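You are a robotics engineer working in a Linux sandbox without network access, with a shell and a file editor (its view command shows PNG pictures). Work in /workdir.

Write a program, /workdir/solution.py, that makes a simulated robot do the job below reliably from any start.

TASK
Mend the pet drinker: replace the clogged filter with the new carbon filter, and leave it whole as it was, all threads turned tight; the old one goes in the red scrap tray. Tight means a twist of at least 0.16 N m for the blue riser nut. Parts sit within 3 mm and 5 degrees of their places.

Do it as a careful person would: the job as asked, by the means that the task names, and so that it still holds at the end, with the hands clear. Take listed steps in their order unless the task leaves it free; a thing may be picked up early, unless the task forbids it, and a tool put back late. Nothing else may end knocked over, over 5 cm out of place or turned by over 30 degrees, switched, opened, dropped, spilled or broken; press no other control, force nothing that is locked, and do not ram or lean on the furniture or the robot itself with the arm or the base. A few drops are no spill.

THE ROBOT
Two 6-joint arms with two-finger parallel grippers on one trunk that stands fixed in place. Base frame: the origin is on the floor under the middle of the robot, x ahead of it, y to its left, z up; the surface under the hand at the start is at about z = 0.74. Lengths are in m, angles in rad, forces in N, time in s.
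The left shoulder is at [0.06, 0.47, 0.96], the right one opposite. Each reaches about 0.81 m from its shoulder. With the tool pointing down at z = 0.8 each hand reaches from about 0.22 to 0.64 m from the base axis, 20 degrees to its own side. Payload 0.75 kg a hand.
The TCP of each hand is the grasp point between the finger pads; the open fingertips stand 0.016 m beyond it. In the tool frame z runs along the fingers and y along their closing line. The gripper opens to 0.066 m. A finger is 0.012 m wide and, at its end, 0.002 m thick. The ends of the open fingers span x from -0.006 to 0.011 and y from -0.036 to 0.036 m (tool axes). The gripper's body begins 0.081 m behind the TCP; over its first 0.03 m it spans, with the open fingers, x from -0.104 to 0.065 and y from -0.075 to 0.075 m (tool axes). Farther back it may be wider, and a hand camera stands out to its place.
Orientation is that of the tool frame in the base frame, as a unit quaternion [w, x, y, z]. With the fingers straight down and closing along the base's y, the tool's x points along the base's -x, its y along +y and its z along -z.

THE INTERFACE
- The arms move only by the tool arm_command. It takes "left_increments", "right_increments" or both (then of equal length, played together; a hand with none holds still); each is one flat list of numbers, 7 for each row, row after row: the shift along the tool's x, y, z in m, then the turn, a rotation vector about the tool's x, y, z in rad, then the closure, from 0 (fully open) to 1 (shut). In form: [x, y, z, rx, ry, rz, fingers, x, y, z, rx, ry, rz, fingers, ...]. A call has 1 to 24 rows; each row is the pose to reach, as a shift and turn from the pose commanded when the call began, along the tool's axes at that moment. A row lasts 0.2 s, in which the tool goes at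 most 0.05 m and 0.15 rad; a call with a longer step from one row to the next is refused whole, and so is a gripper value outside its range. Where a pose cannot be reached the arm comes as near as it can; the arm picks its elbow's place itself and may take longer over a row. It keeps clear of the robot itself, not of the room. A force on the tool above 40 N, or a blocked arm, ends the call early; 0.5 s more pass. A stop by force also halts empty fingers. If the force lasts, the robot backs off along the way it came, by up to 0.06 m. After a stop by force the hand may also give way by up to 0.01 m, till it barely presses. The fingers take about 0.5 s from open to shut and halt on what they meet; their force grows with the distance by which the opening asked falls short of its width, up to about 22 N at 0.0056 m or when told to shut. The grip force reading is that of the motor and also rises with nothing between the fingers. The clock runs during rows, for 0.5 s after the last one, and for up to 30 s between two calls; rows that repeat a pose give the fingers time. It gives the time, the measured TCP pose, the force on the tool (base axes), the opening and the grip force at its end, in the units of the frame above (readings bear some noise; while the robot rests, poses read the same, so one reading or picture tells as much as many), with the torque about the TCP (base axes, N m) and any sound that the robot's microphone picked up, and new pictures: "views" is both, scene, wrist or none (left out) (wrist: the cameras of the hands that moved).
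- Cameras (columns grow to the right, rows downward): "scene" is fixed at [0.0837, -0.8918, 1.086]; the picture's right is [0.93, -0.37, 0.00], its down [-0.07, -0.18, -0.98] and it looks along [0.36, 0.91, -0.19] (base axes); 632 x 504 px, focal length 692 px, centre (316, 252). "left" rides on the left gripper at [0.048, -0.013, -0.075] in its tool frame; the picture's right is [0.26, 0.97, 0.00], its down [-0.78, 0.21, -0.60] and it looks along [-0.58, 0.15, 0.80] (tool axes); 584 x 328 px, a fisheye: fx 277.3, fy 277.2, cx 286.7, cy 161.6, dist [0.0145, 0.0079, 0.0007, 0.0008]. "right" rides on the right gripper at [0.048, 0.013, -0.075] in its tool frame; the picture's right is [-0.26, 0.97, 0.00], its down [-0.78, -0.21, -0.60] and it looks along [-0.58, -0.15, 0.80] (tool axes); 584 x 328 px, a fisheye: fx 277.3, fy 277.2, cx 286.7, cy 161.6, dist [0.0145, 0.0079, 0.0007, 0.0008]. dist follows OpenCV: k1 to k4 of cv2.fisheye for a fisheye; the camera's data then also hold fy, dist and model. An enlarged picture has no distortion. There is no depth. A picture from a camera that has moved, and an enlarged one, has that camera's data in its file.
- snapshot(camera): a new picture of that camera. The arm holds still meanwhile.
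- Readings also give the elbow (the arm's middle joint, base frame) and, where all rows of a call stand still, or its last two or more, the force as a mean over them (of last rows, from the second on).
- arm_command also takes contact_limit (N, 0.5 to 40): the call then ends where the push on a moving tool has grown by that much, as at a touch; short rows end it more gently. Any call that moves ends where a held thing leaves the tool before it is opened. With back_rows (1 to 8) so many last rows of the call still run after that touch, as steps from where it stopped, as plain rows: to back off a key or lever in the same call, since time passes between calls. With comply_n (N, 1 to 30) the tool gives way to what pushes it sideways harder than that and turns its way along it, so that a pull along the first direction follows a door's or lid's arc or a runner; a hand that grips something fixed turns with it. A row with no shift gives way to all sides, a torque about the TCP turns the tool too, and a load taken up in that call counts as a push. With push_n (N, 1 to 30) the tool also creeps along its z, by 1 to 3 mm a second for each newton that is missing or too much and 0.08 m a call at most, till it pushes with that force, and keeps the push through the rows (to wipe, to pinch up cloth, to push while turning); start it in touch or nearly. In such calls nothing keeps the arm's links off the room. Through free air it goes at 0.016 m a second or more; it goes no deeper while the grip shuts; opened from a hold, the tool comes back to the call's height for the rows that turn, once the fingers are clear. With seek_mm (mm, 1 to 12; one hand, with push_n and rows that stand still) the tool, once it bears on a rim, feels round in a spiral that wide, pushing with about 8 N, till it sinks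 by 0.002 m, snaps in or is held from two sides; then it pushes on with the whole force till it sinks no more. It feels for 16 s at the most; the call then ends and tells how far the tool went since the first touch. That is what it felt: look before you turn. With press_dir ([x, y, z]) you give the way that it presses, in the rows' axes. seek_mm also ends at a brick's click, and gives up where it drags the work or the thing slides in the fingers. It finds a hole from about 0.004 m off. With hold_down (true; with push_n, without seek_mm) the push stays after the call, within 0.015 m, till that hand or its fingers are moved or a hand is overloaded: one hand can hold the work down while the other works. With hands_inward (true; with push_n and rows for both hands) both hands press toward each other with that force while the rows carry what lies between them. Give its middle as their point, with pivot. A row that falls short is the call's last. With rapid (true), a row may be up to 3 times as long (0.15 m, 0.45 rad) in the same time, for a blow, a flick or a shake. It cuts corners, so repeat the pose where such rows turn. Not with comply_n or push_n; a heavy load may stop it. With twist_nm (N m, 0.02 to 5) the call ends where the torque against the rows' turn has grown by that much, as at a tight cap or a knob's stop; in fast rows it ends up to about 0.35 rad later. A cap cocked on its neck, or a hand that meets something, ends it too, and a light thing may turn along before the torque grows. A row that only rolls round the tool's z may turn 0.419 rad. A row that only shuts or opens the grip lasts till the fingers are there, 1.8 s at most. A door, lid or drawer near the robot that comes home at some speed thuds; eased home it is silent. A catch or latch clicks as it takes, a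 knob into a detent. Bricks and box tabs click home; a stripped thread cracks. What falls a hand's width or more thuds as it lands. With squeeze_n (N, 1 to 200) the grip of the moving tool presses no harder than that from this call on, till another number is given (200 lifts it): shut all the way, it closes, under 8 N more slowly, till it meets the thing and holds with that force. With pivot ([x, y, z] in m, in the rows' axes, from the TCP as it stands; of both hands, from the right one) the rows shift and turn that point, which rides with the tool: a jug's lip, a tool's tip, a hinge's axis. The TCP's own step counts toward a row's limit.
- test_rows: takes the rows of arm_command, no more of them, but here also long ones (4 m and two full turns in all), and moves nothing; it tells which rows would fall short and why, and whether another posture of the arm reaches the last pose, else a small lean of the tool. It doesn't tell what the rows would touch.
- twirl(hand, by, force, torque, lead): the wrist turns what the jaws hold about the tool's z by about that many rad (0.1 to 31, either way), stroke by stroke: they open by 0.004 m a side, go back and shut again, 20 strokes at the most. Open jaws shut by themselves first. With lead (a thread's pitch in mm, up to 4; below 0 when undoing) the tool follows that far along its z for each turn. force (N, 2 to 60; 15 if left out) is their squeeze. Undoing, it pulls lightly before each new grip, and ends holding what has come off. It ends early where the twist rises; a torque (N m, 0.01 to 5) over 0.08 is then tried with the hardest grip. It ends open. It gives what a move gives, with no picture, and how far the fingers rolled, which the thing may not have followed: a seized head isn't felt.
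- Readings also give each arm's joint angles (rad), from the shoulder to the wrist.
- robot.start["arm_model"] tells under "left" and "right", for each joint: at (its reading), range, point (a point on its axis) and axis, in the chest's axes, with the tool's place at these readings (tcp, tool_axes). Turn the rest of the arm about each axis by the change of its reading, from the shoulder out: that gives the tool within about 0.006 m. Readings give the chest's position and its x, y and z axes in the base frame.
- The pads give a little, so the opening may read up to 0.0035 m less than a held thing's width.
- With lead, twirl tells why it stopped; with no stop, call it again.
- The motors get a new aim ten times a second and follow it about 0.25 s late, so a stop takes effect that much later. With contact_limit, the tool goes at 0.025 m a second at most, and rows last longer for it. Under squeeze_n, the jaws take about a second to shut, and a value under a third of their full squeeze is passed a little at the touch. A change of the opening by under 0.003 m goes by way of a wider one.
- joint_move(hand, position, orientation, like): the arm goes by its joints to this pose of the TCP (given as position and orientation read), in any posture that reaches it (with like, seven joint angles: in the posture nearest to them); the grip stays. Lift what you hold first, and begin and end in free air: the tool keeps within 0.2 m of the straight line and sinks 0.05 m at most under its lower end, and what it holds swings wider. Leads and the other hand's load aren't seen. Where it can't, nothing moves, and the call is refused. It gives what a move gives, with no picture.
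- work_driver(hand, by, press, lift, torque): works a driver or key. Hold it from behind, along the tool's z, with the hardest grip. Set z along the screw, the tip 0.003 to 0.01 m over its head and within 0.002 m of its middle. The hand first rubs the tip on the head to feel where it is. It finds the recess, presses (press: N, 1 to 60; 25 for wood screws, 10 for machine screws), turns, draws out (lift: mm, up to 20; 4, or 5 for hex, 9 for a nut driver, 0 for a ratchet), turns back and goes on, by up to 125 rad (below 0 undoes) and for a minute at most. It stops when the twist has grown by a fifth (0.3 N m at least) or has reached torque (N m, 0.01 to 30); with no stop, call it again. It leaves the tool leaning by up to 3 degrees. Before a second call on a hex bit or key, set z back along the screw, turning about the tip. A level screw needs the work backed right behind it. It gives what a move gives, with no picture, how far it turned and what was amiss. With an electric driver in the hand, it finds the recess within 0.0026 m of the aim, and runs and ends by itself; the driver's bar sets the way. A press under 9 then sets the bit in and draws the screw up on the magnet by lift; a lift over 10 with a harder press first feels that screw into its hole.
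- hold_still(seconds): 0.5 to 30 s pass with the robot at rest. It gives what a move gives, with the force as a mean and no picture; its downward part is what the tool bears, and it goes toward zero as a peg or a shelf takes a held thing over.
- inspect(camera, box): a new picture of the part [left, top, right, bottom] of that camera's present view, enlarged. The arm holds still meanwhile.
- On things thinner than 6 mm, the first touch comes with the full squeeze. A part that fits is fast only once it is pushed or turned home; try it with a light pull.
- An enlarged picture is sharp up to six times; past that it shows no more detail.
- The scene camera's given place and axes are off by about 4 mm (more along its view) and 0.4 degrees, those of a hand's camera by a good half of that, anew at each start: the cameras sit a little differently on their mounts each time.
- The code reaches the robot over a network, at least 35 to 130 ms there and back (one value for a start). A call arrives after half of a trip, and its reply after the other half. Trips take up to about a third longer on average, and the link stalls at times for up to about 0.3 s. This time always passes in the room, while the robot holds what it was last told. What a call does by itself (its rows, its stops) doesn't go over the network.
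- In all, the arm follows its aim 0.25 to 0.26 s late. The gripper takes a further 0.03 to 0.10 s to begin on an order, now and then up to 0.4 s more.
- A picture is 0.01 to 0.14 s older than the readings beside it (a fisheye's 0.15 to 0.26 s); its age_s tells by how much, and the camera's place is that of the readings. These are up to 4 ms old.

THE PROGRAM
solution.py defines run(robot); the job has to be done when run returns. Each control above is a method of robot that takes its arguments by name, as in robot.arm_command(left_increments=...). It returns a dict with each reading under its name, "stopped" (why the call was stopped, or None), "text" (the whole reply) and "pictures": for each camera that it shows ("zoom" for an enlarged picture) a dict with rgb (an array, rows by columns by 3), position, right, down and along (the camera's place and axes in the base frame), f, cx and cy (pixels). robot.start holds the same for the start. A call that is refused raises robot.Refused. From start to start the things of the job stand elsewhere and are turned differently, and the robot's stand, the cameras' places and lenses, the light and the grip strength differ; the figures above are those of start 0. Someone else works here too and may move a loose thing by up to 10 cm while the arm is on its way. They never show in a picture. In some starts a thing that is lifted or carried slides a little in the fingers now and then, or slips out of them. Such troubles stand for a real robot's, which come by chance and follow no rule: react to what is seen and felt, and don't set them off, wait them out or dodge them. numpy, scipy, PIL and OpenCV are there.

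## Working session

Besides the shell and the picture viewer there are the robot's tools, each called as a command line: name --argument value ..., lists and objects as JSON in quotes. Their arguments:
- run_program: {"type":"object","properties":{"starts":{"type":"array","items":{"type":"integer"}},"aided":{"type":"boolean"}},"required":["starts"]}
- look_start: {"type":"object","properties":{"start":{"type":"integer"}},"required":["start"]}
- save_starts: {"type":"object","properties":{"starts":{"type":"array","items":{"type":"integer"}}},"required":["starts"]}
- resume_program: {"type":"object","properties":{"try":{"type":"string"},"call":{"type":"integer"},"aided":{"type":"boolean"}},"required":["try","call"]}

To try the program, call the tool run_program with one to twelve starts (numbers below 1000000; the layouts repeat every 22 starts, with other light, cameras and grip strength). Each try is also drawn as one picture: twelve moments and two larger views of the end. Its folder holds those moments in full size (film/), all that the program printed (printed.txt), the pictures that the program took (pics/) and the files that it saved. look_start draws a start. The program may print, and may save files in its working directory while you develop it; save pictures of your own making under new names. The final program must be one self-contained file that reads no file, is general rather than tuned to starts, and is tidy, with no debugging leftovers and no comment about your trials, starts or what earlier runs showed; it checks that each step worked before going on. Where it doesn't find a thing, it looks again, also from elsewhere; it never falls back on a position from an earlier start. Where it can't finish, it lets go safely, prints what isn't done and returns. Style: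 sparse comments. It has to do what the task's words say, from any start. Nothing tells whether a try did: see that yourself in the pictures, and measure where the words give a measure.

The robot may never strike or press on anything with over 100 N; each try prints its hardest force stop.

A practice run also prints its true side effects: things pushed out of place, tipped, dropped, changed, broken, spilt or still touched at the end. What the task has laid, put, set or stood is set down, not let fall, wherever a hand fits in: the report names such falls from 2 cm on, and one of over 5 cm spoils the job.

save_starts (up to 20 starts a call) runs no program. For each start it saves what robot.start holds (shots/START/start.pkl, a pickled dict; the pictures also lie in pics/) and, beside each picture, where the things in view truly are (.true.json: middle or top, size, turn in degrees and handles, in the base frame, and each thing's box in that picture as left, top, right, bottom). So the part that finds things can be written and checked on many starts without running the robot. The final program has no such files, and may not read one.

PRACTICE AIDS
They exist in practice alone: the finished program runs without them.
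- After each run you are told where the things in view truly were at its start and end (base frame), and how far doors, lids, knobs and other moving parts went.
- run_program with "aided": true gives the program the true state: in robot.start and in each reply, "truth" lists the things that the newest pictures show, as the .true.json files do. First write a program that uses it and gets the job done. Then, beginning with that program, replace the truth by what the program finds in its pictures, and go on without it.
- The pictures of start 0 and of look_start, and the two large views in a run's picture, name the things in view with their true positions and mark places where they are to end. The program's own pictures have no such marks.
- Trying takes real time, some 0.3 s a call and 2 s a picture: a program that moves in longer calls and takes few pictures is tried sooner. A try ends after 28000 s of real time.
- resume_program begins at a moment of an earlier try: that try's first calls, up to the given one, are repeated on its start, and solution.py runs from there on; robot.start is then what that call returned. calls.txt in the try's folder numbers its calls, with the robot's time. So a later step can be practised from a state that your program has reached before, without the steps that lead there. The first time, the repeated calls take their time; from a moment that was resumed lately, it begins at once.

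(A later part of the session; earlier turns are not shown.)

View /workdir/runs/017_start20/film.png

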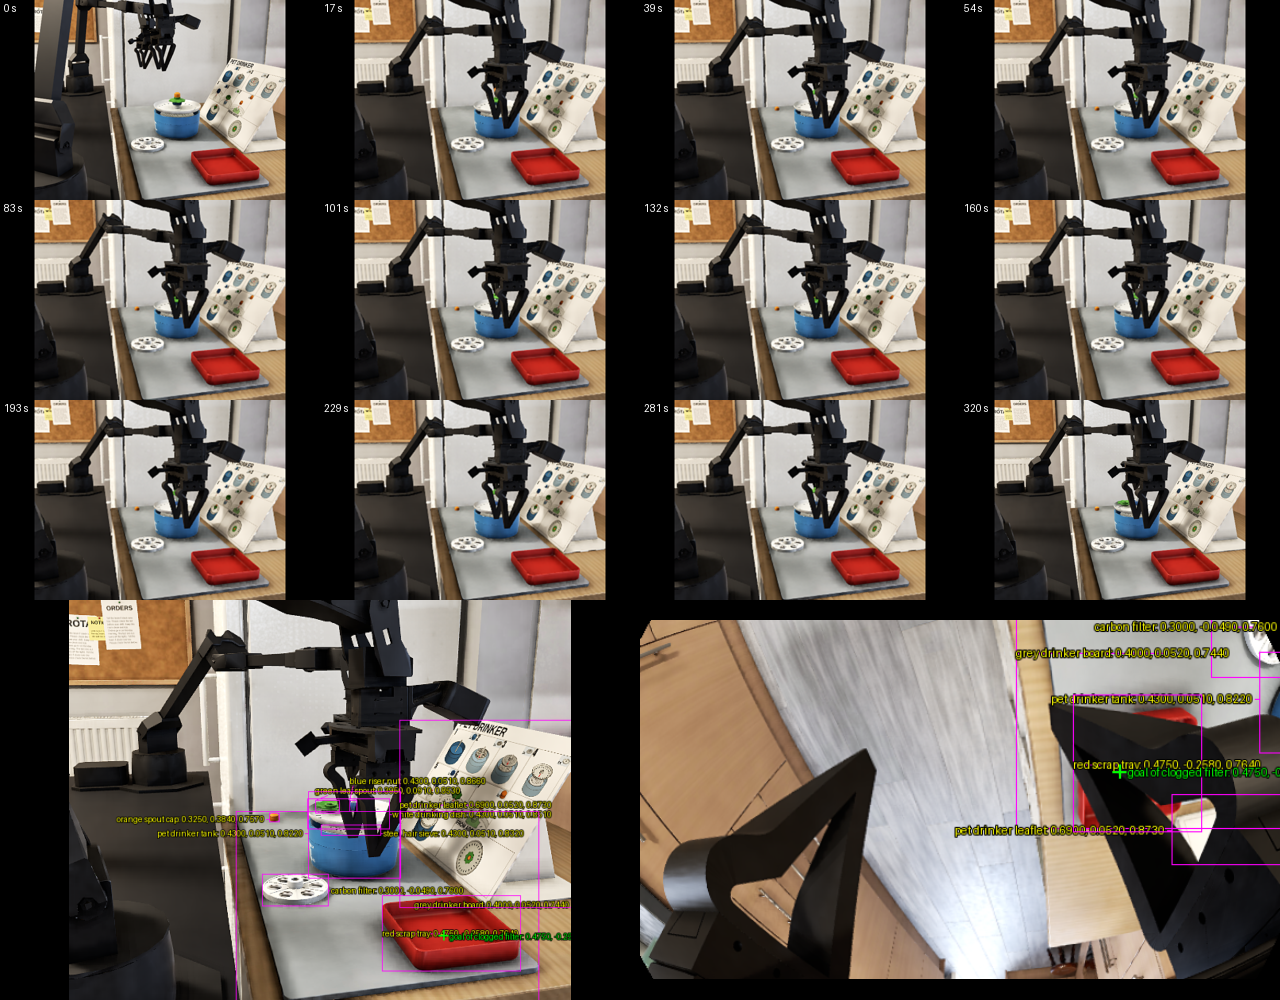

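```bash
cd /workdir && cat build.sh && wc -l src/*.py my/*.py && cat src/a_geom.py
```

```text
#!/bin/sh
cd /workdir; if [ "$1" = final ]; then cat src/a_geom.py src/b_arm.py src/c_see.py src/d_job.py > solution.py; else cat src/a_geom.py src/b_arm.py src/c_see.py src/d_job.py src/dbg.py $1 > solution.py; fi
python3 -c "import solution"
   132 src/a_geom.py
   273 src/b_arm.py
   211 src/c_see.py
   582 src/d_job.py
    62 src/dbg.py
    12 my/a1.py
    36 my/a2.py
    13 my/a3.py
    13 my/a4.py
    45 my/a5.py
    38 my/a6.py
     6 my/again.py
    45 my/cam.py
    11 my/drag.py
    18 my/e1.py
    16 my/e2.py
    17 my/e3.py
    43 my/e4.py
    55 my/e5.py
    13 my/e6.py
    71 my/e7.py
    49 my/e8.py
    11 my/first_miss.py
    15 my/g1.py
    17 my/g2.py
     7 my/g3.py
     9 my/g4.py
    22 my/g5.py
    14 my/g6.py
    18 my/ins.py
    13 my/j1.py
    25 my/j2.py
    21 my/kin.py
    41 my/lib0.py
    10 my/miss.py
    93 my/mock.py
    14 my/mont.py
    31 my/mount_off.py
     9 my/mounts.py
    32 my/off.py
    30 my/off_old.py
    13 my/outl.py
    16 my/res3.py
    13 my/show.py
    20 my/t1.py
    17 my/t2.py
    14 my/tints.py
    13 my/true_cam.py
    17 my/true_cam2.py
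    42 my/x1.py
    24 my/x2.py
    54 my/x3.py
  2436 total
"""Mends the pet drinker: takes it apart, swaps the filter and puts it together again."""
from contextlib import suppress
from itertools import islice

import cv2
import numpy as np
from scipy.ndimage import map_coordinates, maximum_filter1d
from scipy.optimize import least_squares
from scipy.spatial.transform import Rotation

MM = 1e-3
UP = np.array([0.0, 0.0, 1.0])
DOWN = np.diag([-1.0, 1.0, -1.0])
TIP = 16 * MM
FULL_OPENING = 66 * MM
CLOSE_UP, WIDE = [150, 0, 430, 240], [110, 0, 470, 230]


class Trouble(Exception):
    """The job cannot go on."""


class Setback(Trouble):
    """A step went wrong and may be tried again."""


class Slip(Setback):
    """The held part has left the fingers."""


def rot(vector):
    return Rotation.from_rotvec(vector).as_matrix()


def rotvec(matrix):
    return Rotation.from_matrix(matrix).as_rotvec()


def orthonormal(matrix):
    u, _, v = np.linalg.svd(matrix)
    return u @ v


def wrap(angle, period=2 * np.pi):
    return (angle + period / 2) % period - period / 2


def flat(a, b):
    return float(np.hypot(a[0] - b[0], a[1] - b[1]))


def at(place, z):
    return np.array([place[0], place[1], z])


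def circle(radius, z, count=48, phase=0.0):
    a = phase + np.arange(count) * 2 * np.pi / count
    return np.c_[radius * np.cos(a), radius * np.sin(a), np.full(count, z)]


def camera_axes(picture):
    return orthonormal(np.array([picture['right'], picture['down'], picture['along']]).T)


class View:
    """A picture together with the pose of its camera."""

    def __init__(self, picture, R=None, t=None):
        self.rgb = np.asarray(picture['rgb'])
        self.R = camera_axes(picture) if R is None else R
        self.t = np.array(picture['position']) if t is None else t
        self.f = np.array([picture['f'], picture.get('fy', picture['f'])])
        self.c = np.array([picture['cx'], picture['cy']])
        self.dist = picture.get('dist')
        self.smooth = cv2.GaussianBlur(self.rgb.astype(np.float32), (0, 0), 0.7)
        self.grey = cv2.cvtColor(self.rgb, cv2.COLOR_RGB2GRAY).astype(np.float32)
        self.clear = np.pad(np.ones(np.array(self.grey.shape) - 8, np.uint8), 4)

    def _stretch(self, theta):
        return 1 + sum(k * theta ** (2 * i + 2) for i, k in enumerate(self.dist))

    def project(self, points):
        X = (np.asarray(points) - self.t) @ self.R
        if self.dist is None:
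            return X[..., :2] / np.maximum(X[..., 2:], 1e-4) * self.f + self.c
        r = np.linalg.norm(X[..., :2], axis=-1, keepdims=True) + 1e-12
        theta = np.arctan2(r, X[..., 2:])
        return X[..., :2] / r * theta * self._stretch(theta) * self.f + self.c

    def on_level(self, uv, z):
        xy = (np.asarray(uv, float) - self.c) / self.f
        if self.dist is not None:
            d = theta = np.linalg.norm(xy, axis=-1, keepdims=True) + 1e-12
            for _ in range(8):
                theta = d / self._stretch(theta)
            xy = xy / d * np.tan(np.minimum(theta, 1.5))
        ray = np.concatenate([xy, np.ones_like(xy[..., :1])], -1) @ self.R.T
        return self.t + ray * (z - self.t[2]) / np.minimum(ray[..., 2:], -1e-3)

    def hide(self, corners):
        hull = cv2.convexHull(np.clip(self.project(corners), -9000, 9000).astype(np.int32))
        cv2.fillConvexPoly(self.clear, hull, 0)
        cv2.polylines(self.clear, [hull], True, 0, 13)

    def shows(self, uv):
        return sample(self.clear, uv) > 0

    def scale(self, point):
        """Pixels to the metre at that point."""
        return self.f[0] / np.linalg.norm(point - self.t)


def sample(image, uv):
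    return map_coordinates(image, [uv[..., 1], uv[..., 0]], order=1, mode='nearest')


def find_edges(image, uv, normals, reach):
    """The offset and the strength of the steepest fall (in colour: change) of the image along each normal."""
    steps = np.arange(-reach - 1.5, reach + 1.51, 0.5)
    lines = uv[:, None] + steps[None, :, None] * normals[:, None]
    profile = np.array([sample(channel, lines) for channel in cv2.split(image)])
    fall = profile[..., :-4] - profile[..., 4:]
    fall = fall[0] if len(fall) == 1 else np.linalg.norm(fall, axis=0)
    steps = steps[2:-2]
    k = np.argmax((fall * (1 - 0.4 * (steps / reach) ** 2))[:, 1:-1], axis=1) + 1
    a, b, c = (fall[np.arange(len(k)), k + i] for i in (-1, 0, 1))
    return steps[k] + 0.5 * np.clip(0.5 * (c - a) / np.maximum(2 * b - a - c, 1e-6), -1, 1), b


def unit_normals(tangents):
    n = np.c_[tangents[:, 1], -tangents[:, 0]]
    return n / (np.linalg.norm(n, axis=1, keepdims=True) + 1e-9)
```

```bash
cd /workdir && cat src/b_arm.py
```

```text
JOINTS = [0, 1, 3, 4, 5, 6]
PLAY = np.array([4, 10.5, 7, 1.2, 2.3, 4.5]) * 1e-3
# Outline of the fingertips in the left hand's camera, from each finger's inner face, in mm.
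FINGER_EDGES = {
    -1: [((10.25, -7.3, 3.6), (10.25, -3.3, 7.3)), ((7.0, 0, 16), (-0.2, 0, 16)), ((-1.9, 0, 14), (-3.45, 0, -3))],
    1: [((10.25, 2.6, 7.6), (10.25, 7.3, 4.15)), ((-0.2, 0, 16), (7.0, 0, 16)), ((-5.15, 0, -1.5), (-2.05, 0, 14))],
}
FINGER_HULL = np.array([(9, 0, 16), (-2, 0, 16), (10.5, 0, 10), (10.5, 36, -23), (-7, 0, -40), (-7, 30, -50)]) * MM


def hand_points(opening):
    """Points on the underside of the hand, in the tool frame."""
    body = [(x, y, -81) for x in np.linspace(-104, 65, 9) for y in np.linspace(-75, 75, 8)]
    camera = [(x, y, -68) for x in (40, 65) for y in (-25, 0, 25)]
    fingers = [(x, side * (opening / MM / 2 + 3 + min(42, 0.68 * up)), 16 - up)
               for x in (-6, 11) for side in (-1, 1) for up in range(0, 90, 10)]
    return np.array(body + camera + fingers + [(0, 0, 16)]) * MM


def yaw_of(R):
    return float(np.arctan2(-R[0, 1], R[1, 1]))


def posture(yaw=0.0, lean=0.0):
    """The tool pointing down, turned by yaw, with its fingers leaning forward."""
    return rot([0, 0, yaw]) @ rot([0, -lean, 0]) @ DOWN


class Arm:
    """One arm, moved in corrected coordinates and with the joints' friction allowed for."""

    def __init__(self, robot, side):
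        self.robot, self.side = robot, side
        start = robot.start
        model = start['arm_model'][side]
        chest = np.array(start['chest position'])
        self.zero = np.array(model['at'])[JOINTS]
        self.limits = np.array(model['range'])[JOINTS]
        self.points = np.array(model['point'])[JOINTS] + chest
        self.axes = np.array(model['axis'])[JOINTS]
        self.axes /= np.linalg.norm(self.axes, axis=1, keepdims=True)
        self.home = np.array(model['tcp']) + chest, orthonormal(np.array(model['tool_axes']).T)
        self.shoulder = self.points[1]
        self.turn_error, self.shift_error = np.eye(3), np.zeros(3)
        self.closure, self.held, self.foot, self.mounted, self.told = 0.0, None, None, False, ''
        self.read(start)
        self.aim = self.q.copy()
        picture = start['pictures'][side]
        self.camera_R = self.read_R.T @ camera_axes(picture)
        self.camera_t = self.read_R.T @ (picture['position'] - self.read_p)
        self.lens = View(picture, self.camera_R, self.camera_t)

    def read(self, reply):
        self.stopped = reply['stopped']
        self.told += reply['text']
        self.q = np.array(reply[self.side + '_joint angles'])[JOINTS]
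        self.read_p = np.array(reply[self.side + '_position'])
        self.read_R = Rotation.from_quat(np.roll(reply[self.side + '_orientation'], -1)).as_matrix()
        self.opening = reply[self.side + '_opening']
        self.push, self.twist = reply[self.side + '_ft_force'][2], reply[self.side + '_ft_torque'][2]

    @property
    def p(self):
        return self.read_p + self.shift_error

    @property
    def R(self):
        return self.turn_error @ self.read_R

    @property
    def yaw(self):
        return yaw_of(self.R)

    @property
    def load(self):
        """Where the foot of the held part is."""
        return self.p + self.R @ self.foot

    def forward(self, q):
        R, t, axes, points = np.eye(3), np.zeros(3), [], []
        for axis, point, turn in zip(self.axes, self.points, rot(self.axes * (q - self.zero)[:, None])):
            axes.append(R @ axis)
            points.append(R @ point + t)
            t, R = t + R @ (point - turn @ point), R @ turn
        p = R @ self.home[0] + t
        return p, R @ self.home[1], np.r_[np.cross(axes, p - np.array(points)).T, np.array(axes).T]

    def joints_for(self, p, R, q):
        p, R = p - self.shift_error, self.turn_error.T @ R
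        low, high = self.limits[:, 0] + 0.03, self.limits[:, 1] - 0.03
        low[2] = 0.25
        weight = np.array([1, 1, 1, 0.1, 0.1, 0.1])
        for _ in range(25):
            p1, R1, J = self.forward(q)
            error, J = np.r_[p - p1, rotvec(R @ R1.T)] * weight, J * weight[:, None]
            if np.abs(error).max() < 2e-5:
                break
            damped = J.T @ J + 2e-5 * np.eye(6)
            step = np.linalg.solve(damped, J.T @ error)
            stuck = ((q <= low) & (step < 0)) | ((q >= high) & (step > 0))
            step = np.linalg.solve(damped + np.diag(1e3 * stuck), J.T @ error)
            q = np.clip(q + step * min(1, 0.3 / np.abs(step).max()), low, high)
        return q

    def reaches(self, p, R):
        q = self.joints_for(p, R, self.zero)
        p1, R1, _ = self.forward(q)
        return q[2] > 0.5 and np.linalg.norm(p1 + self.shift_error - p) < MM and np.linalg.norm(rotvec(self.turn_error @ R1 @ R.T)) < 0.01

    def command(self, rows, **options):
        self.read(self.robot.arm_command(**{self.side + '_increments': [float(x) for x in np.ravel(rows)]}, **options))
        if self.stopped:
            self.aim = self.q.copy()
        if self.held and (self.opening < self.held.hub - 6 * MM or 'left the tool' in (self.stopped or '')):
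            part, self.held = self.held, None
            raise Slip(f'the {part.name} slipped out of the fingers')

    def send(self, aims, closure=None, **options):
        """Plays joint aims as rows of arm_command."""
        self.closure = self.closure if closure is None else closure
        for first in range(0, len(aims), 24):
            p0, R0, _ = self.forward(self.aim)
            poses = [self.forward(q) for q in aims[first:first + 24]]
            self.aim = aims[first:first + 24][-1].copy()
            self.command([[*(R0.T @ (p - p0)), *rotvec(R0.T @ R), self.closure] for p, R, _ in poses], **options)
            if self.stopped:
                return

    def follow(self, path, closure=None, touching=False, **options):
        """Runs along joint positions; each joint's aim leads it by its friction."""
        before, last, aim = self.q.copy(), self.q, self.aim.copy()
        way, aims = np.zeros(6), []
        for q in path:
            going = np.abs(q - last) > 7e-4
            way = np.where(going, np.sign(q - last), way)
            last = np.where(going, q, last)
            goal = np.where(way == 0, aim, last + way * PLAY)
            (p0, R0, _), (p1, R1, _) = self.forward(aim), self.forward(goal)
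            count = int(max(np.linalg.norm(p1 - p0) / 0.045, np.linalg.norm(rotvec(R1 @ R0.T)) / 0.14)) + 1
            aims += [aim + (goal - aim) * (k + 1) / count for k in range(count)]
            aim = goal
        self.send(aims + [aim], closure, **options)
        if touching:
            return
        if self.stopped:
            raise Setback(f'the {self.side} hand met something')
        moved = (self.q - before) * way > 2.5e-3
        likely = np.where(moved, self.q + way * PLAY, np.clip(self.aim, self.q - PLAY, self.q + PLAY))
        self.aim += (likely - self.aim) * (0.9 if np.abs(last - before).max() > 0.1 else 0.6)

    def move(self, *poses, step=0.03, **options):
        """Goes along straight lines through the poses."""
        q, path = self.q, []
        p0, R0, _ = self.forward(q)
        offset = p0 - self.read_p
        p0, R0 = self.p, self.turn_error @ R0
        for p1, R1 in poses:
            turn = rotvec(R1 @ R0.T)
            count = int(max(np.linalg.norm(p1 - p0) / step, np.linalg.norm(turn) / 0.12)) + 1
            for k in np.arange(1, count + 1) / count:
                q = self.joints_for(p0 + (p1 - p0) * k + offset, rot(turn * k) @ R0, q)
                path.append(q)
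            p0, R0 = p1, R1
        self.follow(path, **options)

    def settle(self, p, R, across=MM, height=1.5 * MM):
        """Small corrections, for which the hand may lean a little."""
        weight = 1 / np.array([0.3 * MM, 0.3 * MM, 0.5 * height, 0.015, 0.015, 0.01])
        firmness = np.diag(1 / np.array([3e-3, 3e-3, 3e-3, 0.01, 0.015, 0.05]) ** 2)
        for _ in range(4):
            error = np.r_[p - self.p, rotvec(R @ self.R.T)]
            if np.hypot(*error[:2]) < across and abs(error[2]) < height and np.abs(error[3:]).max() < 0.025:
                return
            error[2] *= abs(error[2]) > height
            if np.linalg.norm(error[:3]) > 4 * MM or np.abs(error[3:]).max() > 0.04:
                self.move((self.p + error[:3], R))
                continue
            J = self.forward(self.q)[2] * weight[:, None]
            self.follow([self.q + 0.8 * np.linalg.solve(J.T @ J + firmness, J.T @ (error * weight))])

    def lower(self, place, firm=4.0, beyond=2 * MM, **options):
        """Lowers the held part's foot to the place, or until it bears on something. Tells whether it bears."""
        R, z = self.R, place[2]
        for _ in range(4):
            self.move((at(place, z - beyond) - R @ self.foot, R), step=0.003 + (self.load[2] - z) / 12, touching=True, **options)
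            if self.push > firm or self.stopped:
                return True
            if self.load[2] < place[2]:
                break
            z -= max(self.load[2] - place[2], 1.5 * MM)
        return False

    def roll(self, angle, rise=0.0, step=0.3, **options):
        """Turns the wrist alone, anticlockwise as seen from above."""
        count = int(abs(angle) / step) + 1
        p, R, _ = self.forward(self.aim)
        self.aim = self.joints_for(p + self.shift_error - R[:, 2] * rise, self.turn_error @ R, self.aim)
        self.aim[5] += angle
        self.command([[0, 0, -rise * k, 0, 0, -angle * k, self.closure] for k in np.r_[np.arange(1, count + 1) / count, 1]], **options)

    def open(self, opening):
        self.held = None
        self.send([self.aim], float(np.clip(1 - opening / FULL_OPENING, 0, 1)))

    def grasp(self, part):
        self.open(0)
        if abs(self.opening - part.hub) > 3 * MM:
            raise Setback(f'the fingers did not close on the {part.name}')
        self.held = part

    def view_of(self, picture):
        view = View(picture, self.R @ self.camera_R, self.p + self.R @ self.camera_t)
        for sign in (-1, 1):
            view.hide(self.p + (FINGER_HULL + [0, self.opening / 2, 0]) * [1, sign, 1] @ self.R.T)
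        return view

    def picture(self, box):
        if self.q[2] < 0.55:  # A nearly straight arm takes a moment to come to rest.
            self.read(self.robot.hold_still(seconds=1.2))
        reply = self.robot.inspect(camera=self.side, box=[int(x) for x in box])
        self.told += reply['text']
        return reply['pictures']['zoom']

    def look(self, toward=None):
        box = np.array(WIDE)
        if toward is not None:
            column = self.lens.project(self.R.T @ (toward - self.p))[0]
            box[[0, 2]] += int(np.clip(column - box[[0, 2]].mean(), -box[0], self.lens.grey.shape[1] - box[2]))
        return self.view_of(self.picture(box))

    def hide_load(self, view):
        view.hide(self.load + np.r_[circle(self.held.radius, 0), circle(self.held.radius, 0.7 * self.held.height)])
        return view

    def level(self, found, z):
        """Corrects the readings by a part that is known to lie level at the height z."""
        fix = rot(np.cross(found.axis, UP))
        p = self.p + fix @ (found.p - self.p)
        self.turn_error = fix @ self.turn_error
        self.shift_error[2] += z - p[2]
        return at(p, z)

    def find_mount(self):
        """Finds the camera's place on the hand from the open fingertips in its picture."""
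        if self.mounted:
            return
        mirror = np.array([1, 1 if self.side == 'left' else -1, 1])
        view = View(self.picture(CLOSE_UP), self.camera_R, self.camera_t)
        points, ahead = [], []
        for sign, edges in FINGER_EDGES.items():
            for a, b in np.array(edges) * MM + [0, sign * self.opening / 2, 0]:
                points += [(a + (b - a) * k) * mirror for k in np.linspace(0, 1, 10)]
                ahead += [(b - a) * mirror * 0.01] * 10
        points = np.array(points)
        normals = unit_normals(view.project(points + ahead) - view.project(points)) * mirror[1]
        dark = -np.log(cv2.GaussianBlur(view.grey, (0, 0), 0.8) + 60)
        shifts = np.mgrid[-11:11.1:0.7, -9:9.1:0.7, -14:14.1:1.4].reshape(3, -1).T * MM
        uv = view.project(points - shifts[:, None])
        shift = shifts[np.argmax((sample(dark, uv - 3 * normals) - sample(dark, uv + 3 * normals)).sum(1))]
        for reach in (5, 3):
            uv = view.project(points - shift)
            offsets, strength = find_edges(-view.grey, uv, normals, reach)
            good = strength > 12
            if good.mean() < 0.7:
                return
            found = uv + offsets[:, None] * normals
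            fit = least_squares(lambda s: ((view.project(points - s * MM) - found) * normals).sum(1)[good],
                                shift / MM, loss='soft_l1', f_scale=0.5)
            shift = fit.x * MM
        if np.median(np.abs(fit.fun)) < 1.2:
            self.camera_t, self.mounted = self.camera_t + shift, True
```

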